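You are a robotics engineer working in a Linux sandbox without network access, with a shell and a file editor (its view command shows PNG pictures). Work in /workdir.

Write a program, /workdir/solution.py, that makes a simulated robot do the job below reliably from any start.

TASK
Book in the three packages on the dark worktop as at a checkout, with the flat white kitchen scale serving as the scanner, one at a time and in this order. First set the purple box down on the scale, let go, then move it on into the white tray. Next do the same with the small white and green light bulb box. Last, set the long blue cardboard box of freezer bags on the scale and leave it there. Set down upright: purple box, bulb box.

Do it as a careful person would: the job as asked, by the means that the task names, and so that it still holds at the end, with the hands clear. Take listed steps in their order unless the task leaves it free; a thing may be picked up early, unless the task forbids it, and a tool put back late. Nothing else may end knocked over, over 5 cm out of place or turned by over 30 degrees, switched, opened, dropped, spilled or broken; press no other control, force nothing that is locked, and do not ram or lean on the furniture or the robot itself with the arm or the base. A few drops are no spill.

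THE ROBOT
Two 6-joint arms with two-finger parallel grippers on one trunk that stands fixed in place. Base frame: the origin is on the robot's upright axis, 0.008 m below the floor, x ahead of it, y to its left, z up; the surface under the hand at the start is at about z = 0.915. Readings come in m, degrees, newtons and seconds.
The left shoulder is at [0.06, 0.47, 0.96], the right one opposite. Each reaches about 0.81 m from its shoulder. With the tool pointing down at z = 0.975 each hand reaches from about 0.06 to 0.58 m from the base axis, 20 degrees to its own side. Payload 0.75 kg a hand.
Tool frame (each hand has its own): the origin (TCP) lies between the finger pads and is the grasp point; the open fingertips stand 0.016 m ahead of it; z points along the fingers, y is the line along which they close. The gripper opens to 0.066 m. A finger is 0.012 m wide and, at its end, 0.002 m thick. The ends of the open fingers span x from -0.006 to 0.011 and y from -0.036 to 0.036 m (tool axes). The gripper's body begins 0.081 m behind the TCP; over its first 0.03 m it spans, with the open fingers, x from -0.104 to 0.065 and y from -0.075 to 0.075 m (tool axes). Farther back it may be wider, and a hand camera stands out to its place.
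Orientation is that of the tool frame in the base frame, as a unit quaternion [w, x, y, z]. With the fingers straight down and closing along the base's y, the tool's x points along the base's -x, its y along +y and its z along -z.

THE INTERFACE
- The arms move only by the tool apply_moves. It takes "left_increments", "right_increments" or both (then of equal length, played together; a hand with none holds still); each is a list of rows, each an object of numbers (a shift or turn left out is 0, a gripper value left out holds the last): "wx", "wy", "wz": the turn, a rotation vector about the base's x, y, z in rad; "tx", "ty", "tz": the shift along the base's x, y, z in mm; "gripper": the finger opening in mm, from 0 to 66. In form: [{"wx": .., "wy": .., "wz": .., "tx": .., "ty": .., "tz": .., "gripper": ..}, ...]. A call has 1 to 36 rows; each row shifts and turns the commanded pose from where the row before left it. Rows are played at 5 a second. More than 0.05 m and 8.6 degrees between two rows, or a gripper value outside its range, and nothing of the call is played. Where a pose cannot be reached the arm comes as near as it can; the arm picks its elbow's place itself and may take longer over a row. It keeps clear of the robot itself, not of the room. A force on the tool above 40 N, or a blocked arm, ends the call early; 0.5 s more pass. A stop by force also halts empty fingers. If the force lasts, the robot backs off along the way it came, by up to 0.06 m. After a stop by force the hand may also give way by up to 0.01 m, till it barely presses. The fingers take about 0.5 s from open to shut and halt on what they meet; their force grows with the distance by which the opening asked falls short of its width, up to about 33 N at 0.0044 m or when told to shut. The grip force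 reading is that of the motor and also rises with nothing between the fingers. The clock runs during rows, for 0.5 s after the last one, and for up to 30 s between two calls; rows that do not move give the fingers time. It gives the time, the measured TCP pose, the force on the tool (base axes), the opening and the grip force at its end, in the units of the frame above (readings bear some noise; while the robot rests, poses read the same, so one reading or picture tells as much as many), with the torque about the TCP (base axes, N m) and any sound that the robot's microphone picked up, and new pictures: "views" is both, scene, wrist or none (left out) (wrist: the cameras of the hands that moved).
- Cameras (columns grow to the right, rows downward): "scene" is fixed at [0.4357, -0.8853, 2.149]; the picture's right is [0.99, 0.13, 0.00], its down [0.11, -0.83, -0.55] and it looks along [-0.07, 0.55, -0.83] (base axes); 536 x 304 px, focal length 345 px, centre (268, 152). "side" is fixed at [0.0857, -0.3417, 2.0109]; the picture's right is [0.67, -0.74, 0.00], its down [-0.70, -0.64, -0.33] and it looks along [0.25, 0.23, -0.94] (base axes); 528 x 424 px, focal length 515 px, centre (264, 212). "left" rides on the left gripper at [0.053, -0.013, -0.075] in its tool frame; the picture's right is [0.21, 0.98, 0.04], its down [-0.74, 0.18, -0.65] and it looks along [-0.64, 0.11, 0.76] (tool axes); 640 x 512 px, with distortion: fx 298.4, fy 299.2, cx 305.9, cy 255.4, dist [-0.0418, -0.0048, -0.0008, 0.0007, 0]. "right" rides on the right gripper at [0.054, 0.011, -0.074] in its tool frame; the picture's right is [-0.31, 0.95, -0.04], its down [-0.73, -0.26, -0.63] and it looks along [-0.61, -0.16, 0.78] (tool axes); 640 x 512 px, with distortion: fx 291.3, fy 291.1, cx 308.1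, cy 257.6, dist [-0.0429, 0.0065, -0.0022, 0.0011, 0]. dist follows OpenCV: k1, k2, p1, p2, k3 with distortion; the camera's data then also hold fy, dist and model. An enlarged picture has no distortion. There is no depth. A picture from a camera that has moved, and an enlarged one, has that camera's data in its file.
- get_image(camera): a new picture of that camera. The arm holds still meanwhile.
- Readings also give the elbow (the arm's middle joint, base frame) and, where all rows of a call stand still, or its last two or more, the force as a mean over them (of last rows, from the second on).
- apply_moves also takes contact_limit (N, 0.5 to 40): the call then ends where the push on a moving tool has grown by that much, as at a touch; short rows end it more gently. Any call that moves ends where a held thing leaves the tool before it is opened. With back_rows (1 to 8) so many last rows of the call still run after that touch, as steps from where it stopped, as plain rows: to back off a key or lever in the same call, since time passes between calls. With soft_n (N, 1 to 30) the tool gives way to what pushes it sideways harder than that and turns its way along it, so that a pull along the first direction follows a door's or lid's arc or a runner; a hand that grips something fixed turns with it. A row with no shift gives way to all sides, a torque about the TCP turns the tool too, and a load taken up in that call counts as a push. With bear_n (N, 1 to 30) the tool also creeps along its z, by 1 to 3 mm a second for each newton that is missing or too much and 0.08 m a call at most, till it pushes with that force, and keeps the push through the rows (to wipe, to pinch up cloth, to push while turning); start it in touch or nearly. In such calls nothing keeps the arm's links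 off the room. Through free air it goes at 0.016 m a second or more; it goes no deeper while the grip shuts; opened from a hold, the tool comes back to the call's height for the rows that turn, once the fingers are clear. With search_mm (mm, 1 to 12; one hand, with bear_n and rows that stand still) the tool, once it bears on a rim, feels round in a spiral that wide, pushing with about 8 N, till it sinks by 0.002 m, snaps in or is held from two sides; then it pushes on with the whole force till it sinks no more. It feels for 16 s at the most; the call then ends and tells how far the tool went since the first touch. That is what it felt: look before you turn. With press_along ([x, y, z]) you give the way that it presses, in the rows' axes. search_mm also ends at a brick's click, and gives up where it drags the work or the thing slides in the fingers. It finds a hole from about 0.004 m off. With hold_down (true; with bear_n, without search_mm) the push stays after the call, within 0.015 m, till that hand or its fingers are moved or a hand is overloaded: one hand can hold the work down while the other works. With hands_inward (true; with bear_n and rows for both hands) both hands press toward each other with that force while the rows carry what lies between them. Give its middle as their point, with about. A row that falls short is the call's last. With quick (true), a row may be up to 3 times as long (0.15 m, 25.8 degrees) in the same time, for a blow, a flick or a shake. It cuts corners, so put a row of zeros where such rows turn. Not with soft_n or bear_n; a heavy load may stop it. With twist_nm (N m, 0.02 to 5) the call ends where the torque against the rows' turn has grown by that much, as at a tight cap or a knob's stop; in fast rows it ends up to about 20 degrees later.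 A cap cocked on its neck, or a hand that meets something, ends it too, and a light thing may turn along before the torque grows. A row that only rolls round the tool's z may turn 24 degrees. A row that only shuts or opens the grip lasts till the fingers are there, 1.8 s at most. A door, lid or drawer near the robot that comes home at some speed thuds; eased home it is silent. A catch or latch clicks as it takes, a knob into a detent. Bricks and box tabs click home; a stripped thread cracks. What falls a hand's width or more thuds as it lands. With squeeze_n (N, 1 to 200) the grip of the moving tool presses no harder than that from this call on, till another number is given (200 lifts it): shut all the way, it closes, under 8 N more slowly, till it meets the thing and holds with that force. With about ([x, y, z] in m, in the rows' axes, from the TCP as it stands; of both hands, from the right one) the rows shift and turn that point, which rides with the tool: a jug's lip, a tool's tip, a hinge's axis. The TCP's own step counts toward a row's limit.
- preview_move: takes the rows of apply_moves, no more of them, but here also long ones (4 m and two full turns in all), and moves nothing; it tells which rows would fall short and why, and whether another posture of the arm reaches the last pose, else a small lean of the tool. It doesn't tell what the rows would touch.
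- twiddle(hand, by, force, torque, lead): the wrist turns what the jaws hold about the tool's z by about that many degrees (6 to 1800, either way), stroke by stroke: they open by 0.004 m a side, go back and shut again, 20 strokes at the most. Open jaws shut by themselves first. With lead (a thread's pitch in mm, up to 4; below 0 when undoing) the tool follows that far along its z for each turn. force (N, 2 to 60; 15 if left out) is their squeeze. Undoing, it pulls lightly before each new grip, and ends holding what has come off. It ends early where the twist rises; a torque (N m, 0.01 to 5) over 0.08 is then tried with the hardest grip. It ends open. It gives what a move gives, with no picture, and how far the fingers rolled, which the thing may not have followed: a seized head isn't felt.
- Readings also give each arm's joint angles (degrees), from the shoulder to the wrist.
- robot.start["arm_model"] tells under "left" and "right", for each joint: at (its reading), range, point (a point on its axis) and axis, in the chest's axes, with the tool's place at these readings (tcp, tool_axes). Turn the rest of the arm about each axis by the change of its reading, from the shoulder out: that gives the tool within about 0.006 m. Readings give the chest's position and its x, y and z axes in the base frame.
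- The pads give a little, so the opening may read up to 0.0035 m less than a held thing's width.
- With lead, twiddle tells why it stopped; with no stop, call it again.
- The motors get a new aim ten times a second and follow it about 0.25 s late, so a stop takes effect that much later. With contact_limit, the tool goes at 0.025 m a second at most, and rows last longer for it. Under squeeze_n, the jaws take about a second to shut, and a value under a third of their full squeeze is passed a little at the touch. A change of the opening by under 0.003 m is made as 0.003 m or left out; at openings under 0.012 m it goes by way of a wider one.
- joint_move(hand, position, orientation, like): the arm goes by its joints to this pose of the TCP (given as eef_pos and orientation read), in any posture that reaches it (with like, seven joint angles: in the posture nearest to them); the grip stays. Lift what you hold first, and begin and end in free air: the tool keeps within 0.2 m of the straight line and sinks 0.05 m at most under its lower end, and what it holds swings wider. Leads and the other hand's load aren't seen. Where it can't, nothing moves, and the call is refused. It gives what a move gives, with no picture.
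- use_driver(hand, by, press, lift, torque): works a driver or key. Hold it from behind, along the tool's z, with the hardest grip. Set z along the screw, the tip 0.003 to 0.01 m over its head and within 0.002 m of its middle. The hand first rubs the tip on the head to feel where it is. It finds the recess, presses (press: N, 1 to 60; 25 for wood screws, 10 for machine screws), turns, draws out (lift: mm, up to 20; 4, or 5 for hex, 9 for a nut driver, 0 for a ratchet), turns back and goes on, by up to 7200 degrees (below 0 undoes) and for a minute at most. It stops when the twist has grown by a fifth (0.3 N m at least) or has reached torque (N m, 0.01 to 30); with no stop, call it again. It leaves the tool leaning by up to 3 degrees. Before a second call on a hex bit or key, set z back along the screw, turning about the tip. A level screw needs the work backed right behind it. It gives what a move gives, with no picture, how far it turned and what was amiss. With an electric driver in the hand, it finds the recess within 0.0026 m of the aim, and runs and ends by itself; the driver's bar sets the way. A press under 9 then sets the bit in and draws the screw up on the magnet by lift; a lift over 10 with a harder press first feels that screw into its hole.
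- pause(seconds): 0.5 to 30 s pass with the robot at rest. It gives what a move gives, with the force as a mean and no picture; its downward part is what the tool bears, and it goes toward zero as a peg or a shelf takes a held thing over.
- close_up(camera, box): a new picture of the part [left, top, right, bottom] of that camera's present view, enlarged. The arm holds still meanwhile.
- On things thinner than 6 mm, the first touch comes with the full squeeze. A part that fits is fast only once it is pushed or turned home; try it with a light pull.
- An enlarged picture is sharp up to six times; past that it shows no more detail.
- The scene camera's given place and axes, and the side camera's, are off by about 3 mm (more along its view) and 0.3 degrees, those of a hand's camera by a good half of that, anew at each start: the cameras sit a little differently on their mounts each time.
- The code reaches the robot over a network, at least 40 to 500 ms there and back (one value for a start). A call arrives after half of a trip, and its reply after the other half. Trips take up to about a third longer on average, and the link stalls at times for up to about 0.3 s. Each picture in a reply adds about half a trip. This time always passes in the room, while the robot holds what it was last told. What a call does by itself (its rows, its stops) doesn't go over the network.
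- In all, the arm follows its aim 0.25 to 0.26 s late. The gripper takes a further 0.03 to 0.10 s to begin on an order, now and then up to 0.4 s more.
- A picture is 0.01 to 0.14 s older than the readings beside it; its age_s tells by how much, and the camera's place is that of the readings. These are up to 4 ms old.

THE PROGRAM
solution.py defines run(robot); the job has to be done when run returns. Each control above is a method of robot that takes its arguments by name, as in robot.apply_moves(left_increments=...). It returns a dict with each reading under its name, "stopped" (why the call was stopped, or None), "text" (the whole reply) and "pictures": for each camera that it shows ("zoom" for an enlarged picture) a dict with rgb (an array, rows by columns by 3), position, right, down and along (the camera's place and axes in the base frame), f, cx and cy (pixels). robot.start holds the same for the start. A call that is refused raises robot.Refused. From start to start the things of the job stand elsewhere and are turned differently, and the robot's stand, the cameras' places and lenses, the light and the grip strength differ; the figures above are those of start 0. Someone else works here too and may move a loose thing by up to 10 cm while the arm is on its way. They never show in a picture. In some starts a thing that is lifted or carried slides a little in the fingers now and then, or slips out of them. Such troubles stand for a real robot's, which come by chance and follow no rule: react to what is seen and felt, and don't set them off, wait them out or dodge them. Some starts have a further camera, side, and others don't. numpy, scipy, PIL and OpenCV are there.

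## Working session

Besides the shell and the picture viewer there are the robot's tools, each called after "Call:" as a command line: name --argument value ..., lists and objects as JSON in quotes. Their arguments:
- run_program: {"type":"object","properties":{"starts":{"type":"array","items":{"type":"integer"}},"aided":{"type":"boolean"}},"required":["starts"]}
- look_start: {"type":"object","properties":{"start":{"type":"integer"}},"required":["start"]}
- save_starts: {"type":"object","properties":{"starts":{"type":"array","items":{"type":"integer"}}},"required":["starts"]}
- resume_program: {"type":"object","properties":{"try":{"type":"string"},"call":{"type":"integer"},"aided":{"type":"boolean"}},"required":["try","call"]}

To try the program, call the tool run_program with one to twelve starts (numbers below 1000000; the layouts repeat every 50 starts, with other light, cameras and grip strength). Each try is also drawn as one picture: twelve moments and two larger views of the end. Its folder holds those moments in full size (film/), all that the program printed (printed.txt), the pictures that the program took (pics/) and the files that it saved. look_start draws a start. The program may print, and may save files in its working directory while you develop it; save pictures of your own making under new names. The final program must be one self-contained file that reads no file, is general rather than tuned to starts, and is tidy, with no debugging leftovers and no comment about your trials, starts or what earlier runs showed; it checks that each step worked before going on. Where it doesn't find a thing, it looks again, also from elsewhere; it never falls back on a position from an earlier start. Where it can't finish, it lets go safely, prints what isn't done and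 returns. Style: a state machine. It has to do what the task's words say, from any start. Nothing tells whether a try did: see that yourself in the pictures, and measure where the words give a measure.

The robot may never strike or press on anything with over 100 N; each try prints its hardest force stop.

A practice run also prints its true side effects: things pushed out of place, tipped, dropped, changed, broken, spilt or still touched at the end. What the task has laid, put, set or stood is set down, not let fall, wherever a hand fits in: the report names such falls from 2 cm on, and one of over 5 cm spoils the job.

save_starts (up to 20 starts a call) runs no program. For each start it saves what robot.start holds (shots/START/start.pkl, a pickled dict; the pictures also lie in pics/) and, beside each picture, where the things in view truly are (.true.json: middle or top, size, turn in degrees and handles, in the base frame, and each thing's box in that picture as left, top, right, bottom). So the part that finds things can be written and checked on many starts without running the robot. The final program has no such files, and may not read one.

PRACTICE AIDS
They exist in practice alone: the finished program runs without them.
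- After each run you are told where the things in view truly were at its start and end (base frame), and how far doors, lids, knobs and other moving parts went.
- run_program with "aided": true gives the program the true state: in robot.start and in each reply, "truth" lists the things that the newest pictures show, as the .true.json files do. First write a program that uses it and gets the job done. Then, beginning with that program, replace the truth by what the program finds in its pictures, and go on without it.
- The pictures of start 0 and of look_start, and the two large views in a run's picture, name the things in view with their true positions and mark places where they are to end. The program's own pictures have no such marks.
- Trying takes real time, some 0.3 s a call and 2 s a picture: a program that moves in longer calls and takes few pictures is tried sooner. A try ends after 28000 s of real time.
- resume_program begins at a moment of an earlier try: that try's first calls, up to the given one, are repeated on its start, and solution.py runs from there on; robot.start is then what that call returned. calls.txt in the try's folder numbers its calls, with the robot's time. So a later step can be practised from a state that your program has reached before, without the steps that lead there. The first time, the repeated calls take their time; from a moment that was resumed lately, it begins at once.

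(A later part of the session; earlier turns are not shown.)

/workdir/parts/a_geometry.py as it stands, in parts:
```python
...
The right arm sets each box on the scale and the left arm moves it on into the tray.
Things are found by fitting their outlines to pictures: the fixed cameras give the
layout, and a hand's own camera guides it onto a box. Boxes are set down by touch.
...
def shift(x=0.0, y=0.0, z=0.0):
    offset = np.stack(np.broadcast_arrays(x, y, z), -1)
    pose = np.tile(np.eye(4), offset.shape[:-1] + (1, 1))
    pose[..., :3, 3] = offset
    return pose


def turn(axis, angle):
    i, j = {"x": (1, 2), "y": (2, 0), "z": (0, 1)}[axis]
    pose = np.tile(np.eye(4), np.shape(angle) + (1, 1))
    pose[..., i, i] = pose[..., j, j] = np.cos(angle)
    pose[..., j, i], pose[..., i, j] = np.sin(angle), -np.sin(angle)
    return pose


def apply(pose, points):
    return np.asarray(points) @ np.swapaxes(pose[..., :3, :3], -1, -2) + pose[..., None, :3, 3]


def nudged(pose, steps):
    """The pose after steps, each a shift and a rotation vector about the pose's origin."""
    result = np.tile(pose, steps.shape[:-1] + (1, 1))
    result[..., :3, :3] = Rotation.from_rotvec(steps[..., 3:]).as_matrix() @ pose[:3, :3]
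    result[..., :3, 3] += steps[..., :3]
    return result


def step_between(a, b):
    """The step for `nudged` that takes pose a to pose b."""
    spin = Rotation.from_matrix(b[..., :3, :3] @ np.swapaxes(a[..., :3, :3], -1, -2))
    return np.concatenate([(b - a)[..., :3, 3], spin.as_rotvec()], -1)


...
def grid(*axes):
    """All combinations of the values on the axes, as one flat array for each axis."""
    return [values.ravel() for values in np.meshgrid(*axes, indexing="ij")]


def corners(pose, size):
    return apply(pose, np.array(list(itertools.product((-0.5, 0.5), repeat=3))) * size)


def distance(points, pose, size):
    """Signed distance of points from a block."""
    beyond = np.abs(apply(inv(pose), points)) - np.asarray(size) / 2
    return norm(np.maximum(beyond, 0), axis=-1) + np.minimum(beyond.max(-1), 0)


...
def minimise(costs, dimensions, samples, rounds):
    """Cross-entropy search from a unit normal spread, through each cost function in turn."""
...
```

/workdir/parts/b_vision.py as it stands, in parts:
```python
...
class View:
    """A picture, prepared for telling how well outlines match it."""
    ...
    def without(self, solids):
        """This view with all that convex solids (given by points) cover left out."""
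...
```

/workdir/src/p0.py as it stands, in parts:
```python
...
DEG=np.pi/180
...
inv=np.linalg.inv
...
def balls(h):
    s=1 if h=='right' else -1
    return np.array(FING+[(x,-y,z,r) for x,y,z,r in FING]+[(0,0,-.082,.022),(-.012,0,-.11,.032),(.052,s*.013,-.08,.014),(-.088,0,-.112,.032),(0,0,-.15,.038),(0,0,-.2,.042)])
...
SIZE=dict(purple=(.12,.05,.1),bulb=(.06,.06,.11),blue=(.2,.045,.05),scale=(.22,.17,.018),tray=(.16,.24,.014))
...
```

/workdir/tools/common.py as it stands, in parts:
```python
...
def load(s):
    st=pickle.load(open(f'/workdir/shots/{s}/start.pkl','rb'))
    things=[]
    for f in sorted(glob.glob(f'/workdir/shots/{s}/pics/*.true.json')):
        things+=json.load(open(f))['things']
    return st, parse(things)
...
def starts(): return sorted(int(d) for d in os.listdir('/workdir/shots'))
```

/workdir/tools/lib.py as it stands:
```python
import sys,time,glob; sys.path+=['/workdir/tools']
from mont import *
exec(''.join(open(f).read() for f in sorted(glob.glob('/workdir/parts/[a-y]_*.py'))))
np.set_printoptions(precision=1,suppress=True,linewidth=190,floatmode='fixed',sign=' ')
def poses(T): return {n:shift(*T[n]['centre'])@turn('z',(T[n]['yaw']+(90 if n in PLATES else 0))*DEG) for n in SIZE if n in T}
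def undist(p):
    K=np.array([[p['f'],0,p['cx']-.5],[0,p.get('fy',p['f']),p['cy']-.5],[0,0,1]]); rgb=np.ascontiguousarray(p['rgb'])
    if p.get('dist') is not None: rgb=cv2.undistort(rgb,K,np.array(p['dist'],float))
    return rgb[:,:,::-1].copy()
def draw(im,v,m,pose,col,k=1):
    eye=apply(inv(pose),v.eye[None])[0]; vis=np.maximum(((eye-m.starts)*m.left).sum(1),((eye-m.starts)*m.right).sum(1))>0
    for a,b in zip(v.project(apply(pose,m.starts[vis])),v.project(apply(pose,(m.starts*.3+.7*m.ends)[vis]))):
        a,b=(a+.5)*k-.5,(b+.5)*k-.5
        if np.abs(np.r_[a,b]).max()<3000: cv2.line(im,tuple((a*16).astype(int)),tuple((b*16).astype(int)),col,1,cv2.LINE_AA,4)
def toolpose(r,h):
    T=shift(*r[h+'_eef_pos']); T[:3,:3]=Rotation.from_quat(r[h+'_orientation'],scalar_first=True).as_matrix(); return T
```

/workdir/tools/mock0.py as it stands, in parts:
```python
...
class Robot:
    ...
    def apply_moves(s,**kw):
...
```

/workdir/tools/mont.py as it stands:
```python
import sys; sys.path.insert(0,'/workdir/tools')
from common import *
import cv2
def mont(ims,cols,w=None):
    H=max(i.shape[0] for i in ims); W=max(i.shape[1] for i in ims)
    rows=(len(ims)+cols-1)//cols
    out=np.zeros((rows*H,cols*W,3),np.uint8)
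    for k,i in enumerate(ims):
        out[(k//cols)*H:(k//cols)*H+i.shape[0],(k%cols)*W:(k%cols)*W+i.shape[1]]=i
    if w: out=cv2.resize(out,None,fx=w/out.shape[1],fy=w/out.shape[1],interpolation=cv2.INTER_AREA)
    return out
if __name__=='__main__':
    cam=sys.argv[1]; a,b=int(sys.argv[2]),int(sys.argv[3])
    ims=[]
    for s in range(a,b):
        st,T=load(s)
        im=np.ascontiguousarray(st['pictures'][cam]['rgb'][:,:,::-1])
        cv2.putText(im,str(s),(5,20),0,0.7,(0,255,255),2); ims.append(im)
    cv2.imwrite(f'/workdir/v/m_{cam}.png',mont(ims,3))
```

```bash
cd /workdir && cat > parts/c_arm.py <<'E'
# ---------------------------------------------------------------- the arms

UPPER_ARM, FOREARM, HAND_LENGTH = 0.3058, 0.30, 0.1997
JOINT_RANGE = np.array([[-170, -80, 18, -165, 10, -165], [170, 78, 155, 165, 121, 165]]) * DEG
JOINT_COMFORT = np.array([20, 15, 30, 30, 12, 40]) * DEG
# The open hand as balls (x, y, z, radius) in the tool frame.
FINGER_BALLS = np.array([(x, side * y, z, radius) for side in (1, -1) for x, y, z, radius in [
    (0, 0.034, 0.012, 0.004), (0, 0.037, -0.002, 0.007), (0.007, 0.043, -0.022, 0.011),
    (-0.007, 0.043, -0.022, 0.011), (0.016, 0.049, -0.044, 0.013), (-0.016, 0.049, -0.044, 0.013)]])
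BODY_BALLS = np.array([(0, y, -0.082, 0.022) for y in np.linspace(-0.058, 0.058, 5)] + [
    (0.052, 0.013, -0.08, 0.014), (0.052, -0.013, -0.08, 0.014), (-0.012, 0, -0.11, 0.032),
    (-0.088, 0, -0.112, 0.034), (0, 0, -0.15, 0.038), (0, 0, -0.2, 0.042)])
HAND_BALLS = np.r_[FINGER_BALLS, BODY_BALLS]
# Corners of a finger, a little enlarged; y counts outward from its pad.
FINGER_HULL = np.array([(9, -1, 17), (-3, -1, 17), (9, 3, 17), (22, 25, -26), (31, 29, -40),
                        (31, 3, -40), (-27, 3, -45), (-27, 27, -45), (-20, 3, -70)]) / 1000
OPENING_MM = 66
SQUEEZE_N = 16
BRISK, STEADY, GENTLE = 0.03, 0.015, 0.007  # travel in one row of a move


class Trouble(Exception):
    """A step did not work."""


def links(angles):
    """Frames of elbow, wrist and tool, from the shoulder."""
    q = np.moveaxis(angles, -1, 0)
    elbow = turn("z", q[0]) @ turn("y", q[1]) @ shift(z=UPPER_ARM)
    wrist = elbow @ turn("y", q[2]) @ shift(z=FOREARM)
    return elbow, wrist, wrist @ turn("z", q[3]) @ turn("y", q[4]) @ turn("z", q[5]) @ shift(z=HAND_LENGTH)


def joint_angles(tool):
    """The inverse of `links`, with the elbow up."""
    wrist = tool[..., :3, 3] - HAND_LENGTH * tool[..., :3, 2]
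    swing, reach = np.arctan2(wrist[..., 1], wrist[..., 0]), norm(wrist, axis=-1)
    cosine = (reach ** 2 - UPPER_ARM ** 2 - FOREARM ** 2) / (2 * UPPER_ARM * FOREARM)
    bend = np.arccos(np.clip(cosine, -1, 1))
    lean = (np.arccos(wrist[..., 2] / reach)
            - np.arctan2(FOREARM * np.sin(bend), UPPER_ARM + FOREARM * np.cos(bend)))
    hand = turn("y", -lean - bend) @ turn("z", -swing) @ tool
    return np.stack([swing, lean, bend, np.arctan2(hand[..., 1, 2], hand[..., 0, 2]),
                     np.arccos(np.clip(hand[..., 2, 2], -1, 1)),
                     np.arctan2(hand[..., 2, 1], -hand[..., 2, 0])], -1)


class Arm:
    """One arm with its gripper and camera; it allows for friction and false joint readings."""

    def __init__(self, robot, name):
        self.robot, self.name, self.readings = robot, name, robot.start
        self.side = 1 if name == "left" else -1
        self.shoulder = shift(0.06, 0.47 * self.side, 0.96)
        # Offsets of the six joints and of the shoulder, and how sure they are.
        self.offsets = np.zeros(9)
        self.sureness = np.diag(np.r_[np.array([1.5, 1.5, 1.5, 3, 2, 3]) * DEG, 0.003, 0.003, 0.007] ** -2)
        self.camera_shift = np.eye(4)
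        # Where each joint's command lies in its band of friction, from -1 to 1.
        self.lead = np.zeros(6)

    @property
    def gap(self):
        return self.readings[f"{self.name}_finger_gap"]

    @property
    def read_pose(self):
        w, x, y, z = self.readings[f"{self.name}_orientation"]
        pose = shift(*self.readings[f"{self.name}_eef_pos"])
        pose[:3, :3] = Rotation.from_quat([x, y, z, w]).as_matrix()
        return pose

    @property
    def pose(self):
        """Where the tool truly is, as far as that is known."""
        return self.frames(self.offsets)[2]

    def frames(self, offsets):
        angles = joint_angles(inv(self.shoulder) @ self.read_pose) + offsets[..., :6]
        return [shift(*offsets[..., 6:].T) @ self.shoulder @ frame for frame in links(angles)]

    def angles_for(self, poses):
        return joint_angles(inv(shift(*self.offsets[6:]) @ self.shoulder) @ poses) - self.offsets[:6]

    def joint_room(self, poses):
        """How far each joint is from its limit at tool poses: 0 is at it, 1 and more is ample."""
        angles = self.angles_for(poses)
        return np.minimum(angles - JOINT_RANGE[0], JOINT_RANGE[1] - angles) / JOINT_COMFORT

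    def learn(self, true_pose):
        """Update the offsets, by least squares, from a sighting of where the tool truly is."""
        weights = 1 / np.repeat([0.003, 1 * DEG], 3)
        effect = step_between(self.pose, self.frames(self.offsets + 1e-4 * np.eye(9))[2]) * weights / 1e-4
        self.sureness = self.sureness + effect @ effect.T
        miss = step_between(self.pose, true_pose) * weights
        self.offsets = self.offsets + np.linalg.solve(self.sureness, effect @ miss)

    def fingers(self):
        return [apply(self.pose, (FINGER_HULL + [0, self.gap / 2, 0]) * [1, side, 1]) for side in (1, -1)]

    def solids(self):
        """Convex solids that cover the arm, for leaving it out of pictures."""
        elbow, wrist, tool = self.frames(self.offsets)
        joints = [corners(frame, 0.065) for frame in (self.shoulder, elbow, wrist, tool @ shift(z=-0.11))]
        return (self.fingers() + [np.r_[a, b] for a, b in zip(joints, joints[1:])]
                + [corners(tool @ shift(z=-0.082), (0.045, 0.155, 0.03)),
                   corners(tool @ shift(-0.025, 0, -0.105), (0.185, 0.06, 0.05))])

    def picture(self):
        return self.robot.get_image(camera=self.name)["pictures"][self.name]

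    def view(self, picture=None):
        correction = self.pose @ self.camera_shift @ inv(self.read_pose)
        return View(picture or self.picture(), correction).without(self.fingers())

    def find_fingertips(self, picture):
        """Correct the camera's place by where the open fingertips show, if they show well."""
        view = View(picture, inv(self.read_pose))
        pose, match = view.fit(FINGERTIPS, np.eye(4), [0.002, 0.0015, 0.002, 0, 0, 0.3 * DEG],
                               (0.002, 0.001, 0.0005, 0.0003))
        if match > 0.6:
            self.camera_shift = inv(pose)

    def play(self, rows, **options):
        for first in range(0, len(rows), 36):
            options[f"{self.name}_increments"] = rows[first:first + 36]
            self.readings = self.robot.apply_moves(**options)
            if self.readings["stopped"]:
                self.lead = np.zeros(6)
                raise Trouble(self.readings["stopped"])

    def grip(self, opening_mm):
        self.play([{"gripper": opening_mm}] + [{}] * 4, squeeze_n=SQUEEZE_N)

    def follow(self, path, pace):
        """Move along a path, a function from shares (0 to 1) to poses, that begins at the tool."""
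        shares = np.linspace(0, 1, 41)
        poses = path(shares)
        steps = step_between(poses[:-1], poses[1:])
        rows = np.maximum(norm(steps[:, :3], axis=1), 0.3 * norm(steps[:, 3:], axis=1)) / pace
        rows = np.r_[0, np.cumsum(rows + 1e-9)]
        angles = self.angles_for(path(np.interp(np.linspace(0, rows[-1], int(rows[-1]) + 2), rows, shares)))
        leads = [self.lead]
        for change in np.diff(angles, axis=0):
            leads.append(np.clip(leads[-1] + change / (0.06 * DEG), -1, 1))
        friction = np.tile([0.15, 0.3, 0.38, 0.15, 0.22, 0.15], (len(angles), 1)) * DEG
        friction[:, 1] += 1.6 * DEG * norm(links(angles)[1][:, :2, 3], axis=1)
        aims = links(angles + friction * leads)[2]
        self.lead, rows = leads[-1], []
        for step in step_between(aims[:-1], aims[1:]):
            parts = int(max(norm(step[:3]) / 0.048, norm(step[3:]) / (8 * DEG))) + 1
            values = step * np.repeat([1000, 1], 3) / parts
            rows += [dict(zip(("tx", "ty", "tz", "wx", "wy", "wz"), values.tolist()))] * parts
        self.play(rows + [{}])

    def move(self, goal, pace=GENTLE):
        """Move straight to a pose."""
        start = self.pose
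        step = step_between(start, goal)
        self.follow(lambda shares: nudged(start, shares[:, None] * step), pace)

    def miss(self, goal):
        """How far the tool is from a pose, along each of that pose's axes."""
        return np.abs((inv(goal) @ self.pose)[:3, 3])

    def settle(self, goal, tolerance, tries=3):
        """Move to a pose, again if need be, and tell whether the tool got there."""
        for _ in range(tries):
            if (self.miss(goal) > tolerance).any():
                self.move(goal)
        return (self.miss(goal) <= tolerance).all()


E
cat > parts/d_plan.py <<'E'
# ---------------------------------------------------------------- planning

# A grip is the tool's pose in a box's frame, a spot the box's pose in a plate's frame.
Plan = namedtuple("Plan", "cost arm grip spot")
STANDOFF = 0.07  # a hand comes in from this far back along its fingers, and leaves the same way
CARRY_HEIGHT = 0.04  # of a box's foot over the worktop
HOPELESS = 100


def tool_pose(values):
    """The pose for x, y, z, heading, sideways lean, and forward tilt from straight down."""
    x, y, z, heading, lean, tilt = np.moveaxis(np.asarray(values), -1, 0)
    return shift(x, y, z) @ turn("z", heading) @ turn("x", lean) @ turn("y", np.pi - tilt)


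def tool_values(arm, pose):
    """The inverse of `tool_pose`, with the heading counted as the arm's wrist can turn."""
    heading, lean, pitch = Rotation.from_matrix(pose[:3, :3]).as_euler("ZXY")
    swing = arm.angles_for(pose)[0]
    heading = swing + (heading - swing + np.pi) % (2 * np.pi) - np.pi
    return np.r_[pose[:3, 3], heading, lean, np.pi - pitch % (2 * np.pi)]


def parking(arm):
    return tool_pose([0.10, 0.27 * arm.side, 1.12, -75 * DEG * arm.side, 0, 10 * DEG])


def furniture(scale, tray):
    """Blocks (pose, size) to keep out of: the worktop, and the appliances round the checkout."""
    across = (tray - scale)[:2, 3]
    heading = np.clip(np.arctan2(-across[0], across[1]) - 5 * DEG, -8 * DEG, 8 * DEG)
    room = shift(*scale[:2, 3], WORKTOP) @ turn("z", heading)
    return [(room @ shift(z=-0.5), (3, 3, 1)), (room @ shift(0.62, 0.3), (1, 1, 2)),
            (room @ shift(0.7), (1, 3, 2)), (room @ shift(0.33, 1.0), (1, 1, 2))]


def crowding(room):
    """A cost that begins where room falls below 1 and is hopeless below 0."""
    return np.maximum(0, 1 - room) ** 2 + HOPELESS * (room < 0) * (1 - room)


def clearance(poses, balls, blocks):
    middles = apply(poses, balls[:, :3])
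    gaps = [(distance(middles, *block) - balls[:, 3]).min(-1) for block in blocks]
    return np.min(gaps + [np.ones(poses.shape[:-2])], axis=0)


def foot_balls(name):
    """Points round the foot of a box, as balls of no size."""
    outline = ROUGH[name].starts
    points = outline[outline[:, 2] < 0.001 - SIZE[name][2] / 2]
    return np.c_[points, np.zeros(len(points))]


def reach_down(pose, name):
    """How far a box at this pose reaches below its middle."""
    return np.abs(pose[..., 2, :3]) @ SIZE[name] / 2


def grips(name):
    """All ways to grip a box across its width, and what each costs in itself."""
    size = SIZE[name]
    sides = np.arange(0, 360, 90 if name == "bulb" else 180) * DEG
    offsets = np.arange(-0.03, 0.031, 0.01) if name != "bulb" else [0.0]
    side, offset, shallow, tilt = grid(sides, offsets, [0, 0.007], np.arange(-60, 76, 7.5) * DEG)
    pinch = max(size[2] / 2 - 0.028, 0.004) + shallow
    poses = turn("z", side) @ shift(offset, 0, pinch) @ turn("y", np.pi - tilt) @ shift(z=-0.008)
    cost = (crowding(clearance(poses, BODY_BALLS, [(np.eye(4), size)]) / 0.015)
            + ((tilt - 10 * DEG) / (45 * DEG)) ** 2 + (offset / 0.013) ** 2 + shallow / 0.007)
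    return poses[cost < HOPELESS], cost[cost < HOPELESS]


def spots(name, plate):
    """All places for a box on the scale or in the tray, and what each costs in itself."""
    middle, half = BED[plate]
    headings = np.arange(0, 360, 10) * DEG
    if plate == "scale":
        x, y, heading = grid(np.arange(-0.036, 0.01, 0.012), np.arange(-0.036, 0.04, 0.012), headings)
    else:
        x, y, heading = grid([0.0], np.arange(-0.06, 0.061, 0.01), headings)
    poses = shift(*middle) @ shift(x, y, SIZE[name][2] / 2) @ turn("z", heading)
    if plate == "scale":
        to_button = distance(TARE_BUTTON[None], poses, SIZE[name])[:, 0]
        cost = (x * x + y * y) / 0.035 ** 2 + crowding((to_button - 0.015) / 0.02)
    else:
        # The purple box goes to the far end, so that the next need not pass over it.
        to_rim = (half - np.abs(corners(poses, SIZE[name])[..., :2])).min((1, 2))
        cost = ((y - (0.055 if name == "purple" else -0.05)) / 0.03) ** 2 + crowding(to_rim / 0.02)
    return poses[cost < HOPELESS], cost[cost < HOPELESS]


class Planner:
    """Chooses grips, spots and routes among fixed and loose blocks, each a (pose, size)."""

    def __init__(self, fixed, loose):
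        self.fixed, self.loose = fixed, loose

    def hand_cost(self, arm, poses):
        return (crowding(arm.joint_room(poses)).sum(-1)
                + 3 * crowding(clearance(poses, HAND_BALLS, self.fixed) / 0.025)
                + 6 * crowding((clearance(poses, HAND_BALLS, self.loose) + 0.012) / 0.035))

    def box_cost(self, name, poses):
        return 6 * crowding((clearance(poses, foot_balls(name), self.fixed[1:] + self.loose) + 0.005) / 0.035)

    def visit_cost(self, arm, poses):
        """The cost of taking or leaving a box with the tool at these poses."""
        visited = (poses, poses @ shift(z=-STANDOFF), shift(z=0.03) @ poses)
        return np.max([self.hand_cost(arm, stack) for stack in visited], axis=0)

    def handover_cost(self, arm, name, places, tray):
        """What it would cost to move a box on into the tray from each of these places."""
        holds, costs = grips(name)
        ends, end_costs = spots(name, "tray")
        ends = tray @ ends[np.argsort(end_costs)[:36]]
        costs = costs + self.visit_cost(arm, ends[:, None] @ holds).min(0)
        poses = places[:, None] @ holds
        best = np.argmin(costs + crowding(arm.joint_room(shift(z=0.03) @ poses)).sum(-1)
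                         + 3 * crowding(clearance(poses, BODY_BALLS[-3:], self.fixed[1:2]) / 0.025), axis=1)
        return costs[best] + self.visit_cost(arm, places @ holds[best])

    def transfer(self, arm, name, pose, plate_pose, ends, end_costs):
        """The best plan for an arm to take a box from its pose to one of the spots `ends`."""
        holds, costs = grips(name)
        costs = costs + self.visit_cost(arm, pose @ holds)
        costs += HOPELESS * (np.abs((pose @ holds)[:, 2, 1]) > 0.5)
        best = Plan(HOPELESS, arm, None, None)
        for index in np.argsort(costs):
            hopeful = costs[index] + end_costs < best.cost
            if not hopeful.any():
                break
            total = (costs[index] + end_costs[hopeful]
                     + self.visit_cost(arm, plate_pose @ ends[hopeful] @ holds[index]))
            if total.min() < best.cost:
                best = Plan(total.min(), arm, holds[index], ends[hopeful][np.argmin(total)])
        return best

    def route(self, arm, goal, name=None, grip=None):
        """A smooth path for `Arm.follow` to a pose, with an empty hand or a box in a grip."""
        start, end = tool_values(arm, arm.pose), tool_values(arm, goal)
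        spread = np.array([0.07, 0.07, 0.07, 25 * DEG, 0, 0 if name else 12 * DEG])

        def curve(bends, shares):
            t, bends = shares[:, None], bends.reshape(-1, 2, 1, 6) * spread
            if name:
                bends[..., 2] = np.maximum(bends[..., 2], 0)
            bulge = 3 * t * (1 - t) * ((1 - t) * bends[:, 0] + t * bends[:, 1])
            return tool_pose(start + t * (end - start) + bulge)

        def hardship(bends):
            poses = curve(bends, np.linspace(0, 1, 25))
            cost = self.hand_cost(arm, poses)
            return cost + self.box_cost(name, poses @ inv(grip)) if name else cost

        def total(bends):
            rise = np.maximum(bends[:, [2, 8]], 0).sum(1) if name else 0
            return hardship(bends).mean(1) + 0.01 * (bends ** 2).sum(1) + 0.2 * rise

        bends = np.array([np.zeros(12), minimise([total], 12, 60, 10)])
        bends = bends[np.argmin(total(bends))]
        along = hardship(bends)[0]
        if (along >= HOPELESS).any() and along.max() > 1.2 * max(along[0], along[-1]):
            raise Trouble(f"the {arm.name} hand has no clear way")
        return lambda shares: curve(bends, shares)[0]


E
cat > tools/t_plan.py <<'E'
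exec(open('tools/lib.py').read())
class R: pass
def at(arm,T): arm.readings={arm.name+'_eef_pos':T[:3,3],arm.name+'_orientation':Rotation.from_matrix(T[:3,:3]).as_quat(scalar_first=True)}
for s in map(int,sys.argv[1:]):
    st,T=load(s); P=poses(T)
    if len(P)<5: continue
    r=R(); r.start=st; A={h:Arm(r,h) for h in('left','right')}; F=furniture(P['scale'],P['tray']); o=''; t=time.time()
    def go(pl,arm,goal,*a):
        try: path=pl.route(arm,goal,*a)(np.linspace(0,1,60))
        except Trouble: at(arm,goal); return 'X'
        at(arm,goal); c=clearance(path,HAND_BALLS,pl.fixed+pl.loose)
        if a: c=np.minimum(c,clearance(path@inv(a[1]),foot_balls(a[0]),pl.fixed[1:]+pl.loose))
        return ('!' if c.min()<min(.008,c[0]-.003,c[-1]-.003) else '')+('^' if a and path[:,2,3].max()-path[0,2,3]>.01 else '')
    for n,plate in STEPS:
        pl=Planner(F,[(P[k],SIZE[k]) for k in BOXES if k!=n]); pa=Planner(F,[(P[k],SIZE[k]) for k in BOXES]); e,c=spots(n,plate); c=c+pl.box_cost(n,P[plate]@e)
        if plate=='scale' and n!='blue': c=c+np.minimum(20,pl.handover_cost(A['left'],n,P[plate]@e,P['tray']))
        p=min((pl.transfer(a,n,P[n],P[plate],e,c) for a in A.values()),key=lambda p:p.cost)
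        if p.grip is None: o+=' NONE'; break
        a=p.arm; at(a,parking(a)); G=P[n]@p.grip; D=P[plate]@p.spot; v=tool_values(a,G); w=tool_values(a,D@p.grip)
        x=go(pa,a,G@shift(z=-STANDOFF)); at(a,shift(z=WORKTOP+CARRY_HEIGHT+SIZE[n][2]/2-P[n][2,3])@G); x+=go(pl,a,shift(z=WORKTOP+CARRY_HEIGHT+SIZE[n][2]/2-D[2,3])@D@p.grip,n,p.grip)
        P[n]=D; pa=Planner(F,[(P[k],SIZE[k]) for k in BOXES]); at(a,D@p.grip@shift(z=-STANDOFF)); x+=go(pa,a,parking(a))
        o+=f"|{p.cost:4.1f}{x:2s} t{v[5]/DEG:2.0f} o{abs((p.grip@shift(z=.008))[0,3])*100:.0f} {v[3]/DEG:4.0f}>{w[3]/DEG:3.0f}"
    print(f'{s:2d}',o,round(time.time()-t))
E
python tools/t_plan.py $(seq 0 19) > /tmp/o1 & python tools/t_plan.py $(seq 20 39) > /tmp/o2; wait; cat /tmp/o1 /tmp/o2
```

```text
 0 | 1.0   t15 o0  -57>100| 1.1   t45 o0  -80>-15| 0.7   t15 o0   84> 40| 0.7   t45 o0  -50> -5| 0.0   t15 o0   25> 60 6
 1 | 0.8   t22 o0   -5> 84| 0.7   t30 o0  -96>  1| 0.4   t22 o0   70> 44| 0.2   t30 o0  -46> 11| 0.4   t22 o0   23> 64 6
 2 | 0.7   t45 o0 -104>-74| 0.4   t15 o0  -74> -4| 0.3   t30 o0   89> 56| 0.0   t15 o0  -34>-104| 0.5   t30 o0   -4> 66 6
 3 | 0.5   t30 o0  -43> 88| 0.6   t22 o0  -92>  4| 0.3   t30 o0  -47> 38| 0.1   t22 o0  -52> 14| 1.0   t22 o0   13> 68 7
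 4 | 0.5   t30 o0   89> 94| 0.6   t30 o0  -86>  5| 0.4   t22 o0   29> 44| 0.2   t30 o0  -46> 15| 0.2   t22 o0  -94> 74 6
 5 | 1.1   t45 o0  -99>-40| 0.5   t23 o0  -40> -1| 1.0   t52 o0  120> 50| 0.1   t23 o0  -40>-101| 1.4   t38 o0   42> 60 7
 6 | 1.1   t30 o0  -20> 97| 1.0   t45 o0  -83> -2| 0.7   t22 o0  -25> 37| 0.4   t38 o0  -53>  8| 0.5   t22 o0    9> 57 6
 7 | 0.8   t22 o0   66> 98| 0.9   t38 o0  -82> -8| 0.5   t22 o0   41> 38| 0.5   t38 o0  -52>  2| 0.0   t15 o0  -31> 58 6
 8 | 1.0   t45 o0    5> 87| 0.6   t30 o0  -93> -3| 0.6   t38 o0   89> 47| 0.1   t22 o0  -43>-103| 0.4   t30 o0  -15> 57 7
 9 | 1.6   t15 o0  187> 90| 0.8   t38 o0  -90> -2| 0.4   t23 o0   96> 40| 0.3   t30 o0  -50>  8| 0.1   t22 o0    8> 60 6
10 | 0.8   t38 o0  -46> 96| 0.6   t30 o0  -84> 11| 0.5   t30 o0  101> 46| 0.2   t30 o0  -44> 21| 0.8   t30 o0   28> 66 6
11 | 0.7   t23 o0    1> 94| 0.9   t38 o0  -86>-10| 0.5   t22 o0   48> 34| 0.4   t38 o0  -56>  0| 0.4   t15 o0   -8> 64 6
12 | 0.8   t30 o0  112> 89| 0.9   t38 o0  -91>  0| 0.6   t30 o0   32> 39| 0.4   t38 o0  -51> 10| 0.1   t23 o0   31> 59 6
13 | 1.9   t38 o0   28> 77| 0.8   t38 o0 -103>  3| 0.8   t45 o0   31> 47| 0.2   t30 o0  -43> 13| 0.6   t30 o0   50> 57 7
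14 | 3.6   t38 o1    5> 88| 1.0   t45 o0  -92> -6| 0.6   t23 o0   27> 38| 0.4   t38 o0  -52>  4| 0.4   t22 o0    7> 58 6
15 | 7.9   t52 o0   58> 75| 1.4   t45 o0 -105> 10| 2.2   t52 o0   21> 45| 0.3   t30 o0  -45> 20| 4.0   t45 o1  -17> 55 9
16 | 0.3   t22 o0   82> 90| 0.5   t23 o0  -90>  2| 0.2   t22 o0   43> 60| 0.1   t22 o0  -30>-98| 0.7   t23 o0  100> 70 5
18 | 1.9   t38 o0   47> 94| 0.9   t38 o0  -86>  2| 0.6   t30 o0  -31> 44| 0.4   t38 o0  -46> 12| 0.2   t30 o0   10> 74 6
19 | 0.9   t22 o0   78> 86| 0.6   t22 o0  -94>  0| 0.2   t22 o0   73> 46| 0.1   t22 o0  -44> 10| 0.1   t22 o0   15> 66 6
20 | 0.9   t30 o0  -18> 84| 0.9   t38 o0  -96> -0| 0.5   t30 o0   57> 44| 0.3   t30 o0  -46> 10| 0.1   t22 o0    7> 64 6
21  NONE 1
22 | 4.0   t45 o1   45> 82| 1.1   t45 o0  -98>  1| 1.2   t45 o0   11> 52| 0.2   t30 o0  -38> 11| 1.8   t38 o0  -22> 62 8
23 | 1.4   t45 o0    3> 90| 0.8   t38 o0  -90>  1| 0.8   t38 o0   79> 50| 0.2   t30 o0  -40> 11| 0.5   t30 o0   21> 60 7
24 | 1.2   t38 o0   40> 84| 0.6   t22 o0  -96> -1| 0.6   t38 o0  122> 54| 0.1   t22 o0  -36>-101| 1.1   t30 o0    9> 64 8
25 | 0.9   t30 o0   38> 85| 0.5   t22 o0  -95> -9| 0.3   t23 o0  148> 55| 0.1   t22 o0  -35>-109| 0.2   t22 o0   49> 65 7
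26 | 0.4   t30 o0  -54> 91| 0.5   t22 o0  -89> -8| 0.3   t30 o0   95> 41| 0.1   t22 o0  -49>  2| 0.1   t23 o0   31> 61 6
27 | 0.6   t38 o0   60> 89| 0.5   t22 o0  -91>  7| 0.5   t38 o0   46> 49| 0.1   t22 o0  -41>-93| 0.2   t30 o0   34> 69 6
28 | 0.9   t22 o0  -78> 96| 1.0   t38 o0  -84>-10| 0.6   t23 o0  118> 36| 0.5   t38 o0  -54>  0| 0.0   t15 o0   -5> 56 6
29 | 1.1   t38 o0    7> 93| 1.0   t38 o0  -87>-10| 0.6   t30 o0   52> 43| 0.4   t38 o0  -47>  0| 0.5   t22 o0    4> 53 7
30 | 2.4   t38 o0   -1> 77| 0.6   t30 o0 -103> 14| 0.9   t45 o0  -19> 57| 0.1   t23 o0  -33>-86| 1.4   t38 o0  -34> 67 7
31 | 2.4   t30 o1   45> 78| 0.6   t30 o0 -102>  8| 0.5   t38 o0   97> 48| 0.2   t22 o0  -42> 18| 0.3   t30 o0    2> 68 6
32 | 0.7   t38 o0   35> 74| 0.5   t15 o0 -106>  2| 0.6   t38 o0   44> 54| 0.0   t15 o0  -36>-98| 0.5   t30 o0   32> 64 7
33 | 1.0   t38 o0    3> 96| 0.8   t38 o0  -84> -1| 0.6   t30 o0  -51> 46| 0.3   t30 o0  -44>  9| 0.8   t30 o0   40> 66 6
34 | 1.8   t30 o0  -23>104| 1.3   t45 o0  -76> -1| 1.1   t22 o0   38> 34| 0.8   t45 o0   34> 59| 0.1   t15 o0   -2> 74 5
35 | 0.6   t30 o0   47> 82| 0.5   t22 o0  -98>  2| 0.3   t30 o0  127> 52| 0.1   t22 o0  -38> 12| 0.3   t22 o0    5> 62 6
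36 | 1.0   t22 o0   78>100| 1.1   t45 o0  -80> -6| 0.7   t22 o0   78> 30| 0.7   t45 o0  -60>  4| 0.0   t15 o0   97> 60 5
38 | 1.0   t38 o0  -16> 91| 0.8   t38 o0  -89>  8| 0.5   t30 o0  -67> 41| 0.3   t30 o0  -49> 18| 0.2   t23 o0   90> 61 6
39 | 3.0   t45 o0   13> 85| 1.1   t45 o0  -95> -3| 0.9   t38 o0   96> 45| 0.4   t38 o0  -45>  7| 0.7   t30 o0   29> 55 7
```

```bash
cd /workdir && cat > /tmp/a.py <<'E'
exec(open('tools/lib.py').read())
class R: pass
st,T=load(21); P=poses(T); r=R(); r.start=st; a=Arm(r,'right'); F=furniture(P['scale'],P['tray']); n='purple'
pl=Planner(F,[(P[k],SIZE[k]) for k in BOXES if k!=n]); h,c=grips(n); G=P[n]@h; c=c+pl.visit_cost(a,G)
print({k:(T[k]['centre'],T[k]['yaw']) for k in SIZE})
for i in np.argsort(c)[:6]:
    V=np.array([G[i],G[i]@shift(z=-STANDOFF),shift(z=.03)@G[i]])
    print(round(c[i]),tool_values(a,G[i])[3:]/DEG,(h[i]@shift(z=.008))[:3,3]*1000,a.joint_room(V).min(0),clearance(V,HAND_BALLS,pl.fixed)*1000,clearance(V,HAND_BALLS,pl.loose)*1000)
for s in starts():
    st,T=load(s); P=poses(T)
    if len(P)==5:
        F=furniture(P['scale'],P['tray']); Rm=F[0][0]@shift(z=.5)
        for k in T:
            if k in('drill bit case','blender','mini oven','blender jug') and 'size' in T[k]:
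                C=corners(inv(Rm)@shift(*T[k]['centre'])@turn('z',T[k]['yaw']*DEG),np.array(T[k]['size'])); 
                if k=='drill bit case' or s<6: print(s,k,(C.min(0)*100)[:2],(C.max(0)*100)[1:],end=';')
E
python /tmp/a.py
```

```text
{'purple': ([0.521, -0.183, 0.954], 121.0), 'bulb': ([0.384, -0.22, 0.959], -23.0), 'blue': ([0.446, -0.41, 0.929], -155.0), 'scale': ([0.483, 0.008, 0.913], -84.0), 'tray': ([0.473, 0.245, 0.911], -97.0)}
163 [-59.0   0.0  15.0] [-0.0  0.0 22.0] [ 6.5  1.0 -0.6  4.9  0.2  1.8] [ 16.0  22.9  16.0] [ 33.4  63.5  46.5]
163 [-59.0   0.0  22.5] [-0.0  0.0 22.0] [ 6.4  0.9 -0.6  4.7  0.2  1.7] [ 22.2  34.7  22.2] [ 32.8  60.9  43.9]
163 [-59.0   0.0  30.0] [-0.0  0.0 22.0] [ 6.2  0.8 -0.6  4.4  0.2  1.7] [ 26.3  45.7  26.3] [ 33.2  59.0  41.6]
164 [121.0   0.0 -15.0] [  0.0   0.0  22.0] [ 6.5  1.0 -0.6  4.9  0.2  1.9] [ 16.0  26.0  16.0] [ 33.4  63.5  46.5]
164 [-59.0   0.0  37.5] [-0.0  0.0 22.0] [ 6.0  0.7 -0.6  4.1  0.2  1.7] [ 30.1  53.7  30.1] [ 32.4  58.1  39.7]
164 [-59.0   0.0   7.5] [-0.0  0.0 22.0] [ 6.7  1.1 -0.6  5.2  0.2  1.8] [  9.6  14.7   9.6] [ 35.0  66.6  48.6]
1 drill bit case [ 16.3 -14.8] [-12.8  25.8];3 drill bit case [ 13.7 -19.2] [-13.1  25.2];4 drill bit case [ 15.7 -16.4] [-13.7  26.1];7 drill bit case [ 15.1 -17.2] [-13.6  27.1];9 drill bit case [ 21.5 -17.3] [-11.0  26.4];10 drill bit case [ 16.0 -16.1] [-12.1  25.4];11 drill bit case [ 16.5 -16.1] [-12.0  25.7];12 drill bit case [ 20.2 -13.5] [-11.5  26.6];14 drill bit case [ 19.0 -15.1] [-11.4  25.7];20 drill bit case [ 17.3 -12.5] [-9.7 26.5];26 drill bit case [ 17.5 -14.7] [-12.1  26.6];29 drill bit case [ 15.5 -16.5] [-13.7  25.7];32 drill bit case [ 17.8 -15.7] [-11.5  26.6];35 drill bit case [ 17.8 -17.8] [-13.9  26.0];36 drill bit case [ 16.6 -17.2]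 [-13.9  27.1];38 drill bit case [ 19.3 -11.6] [-8.0 26.3];
```

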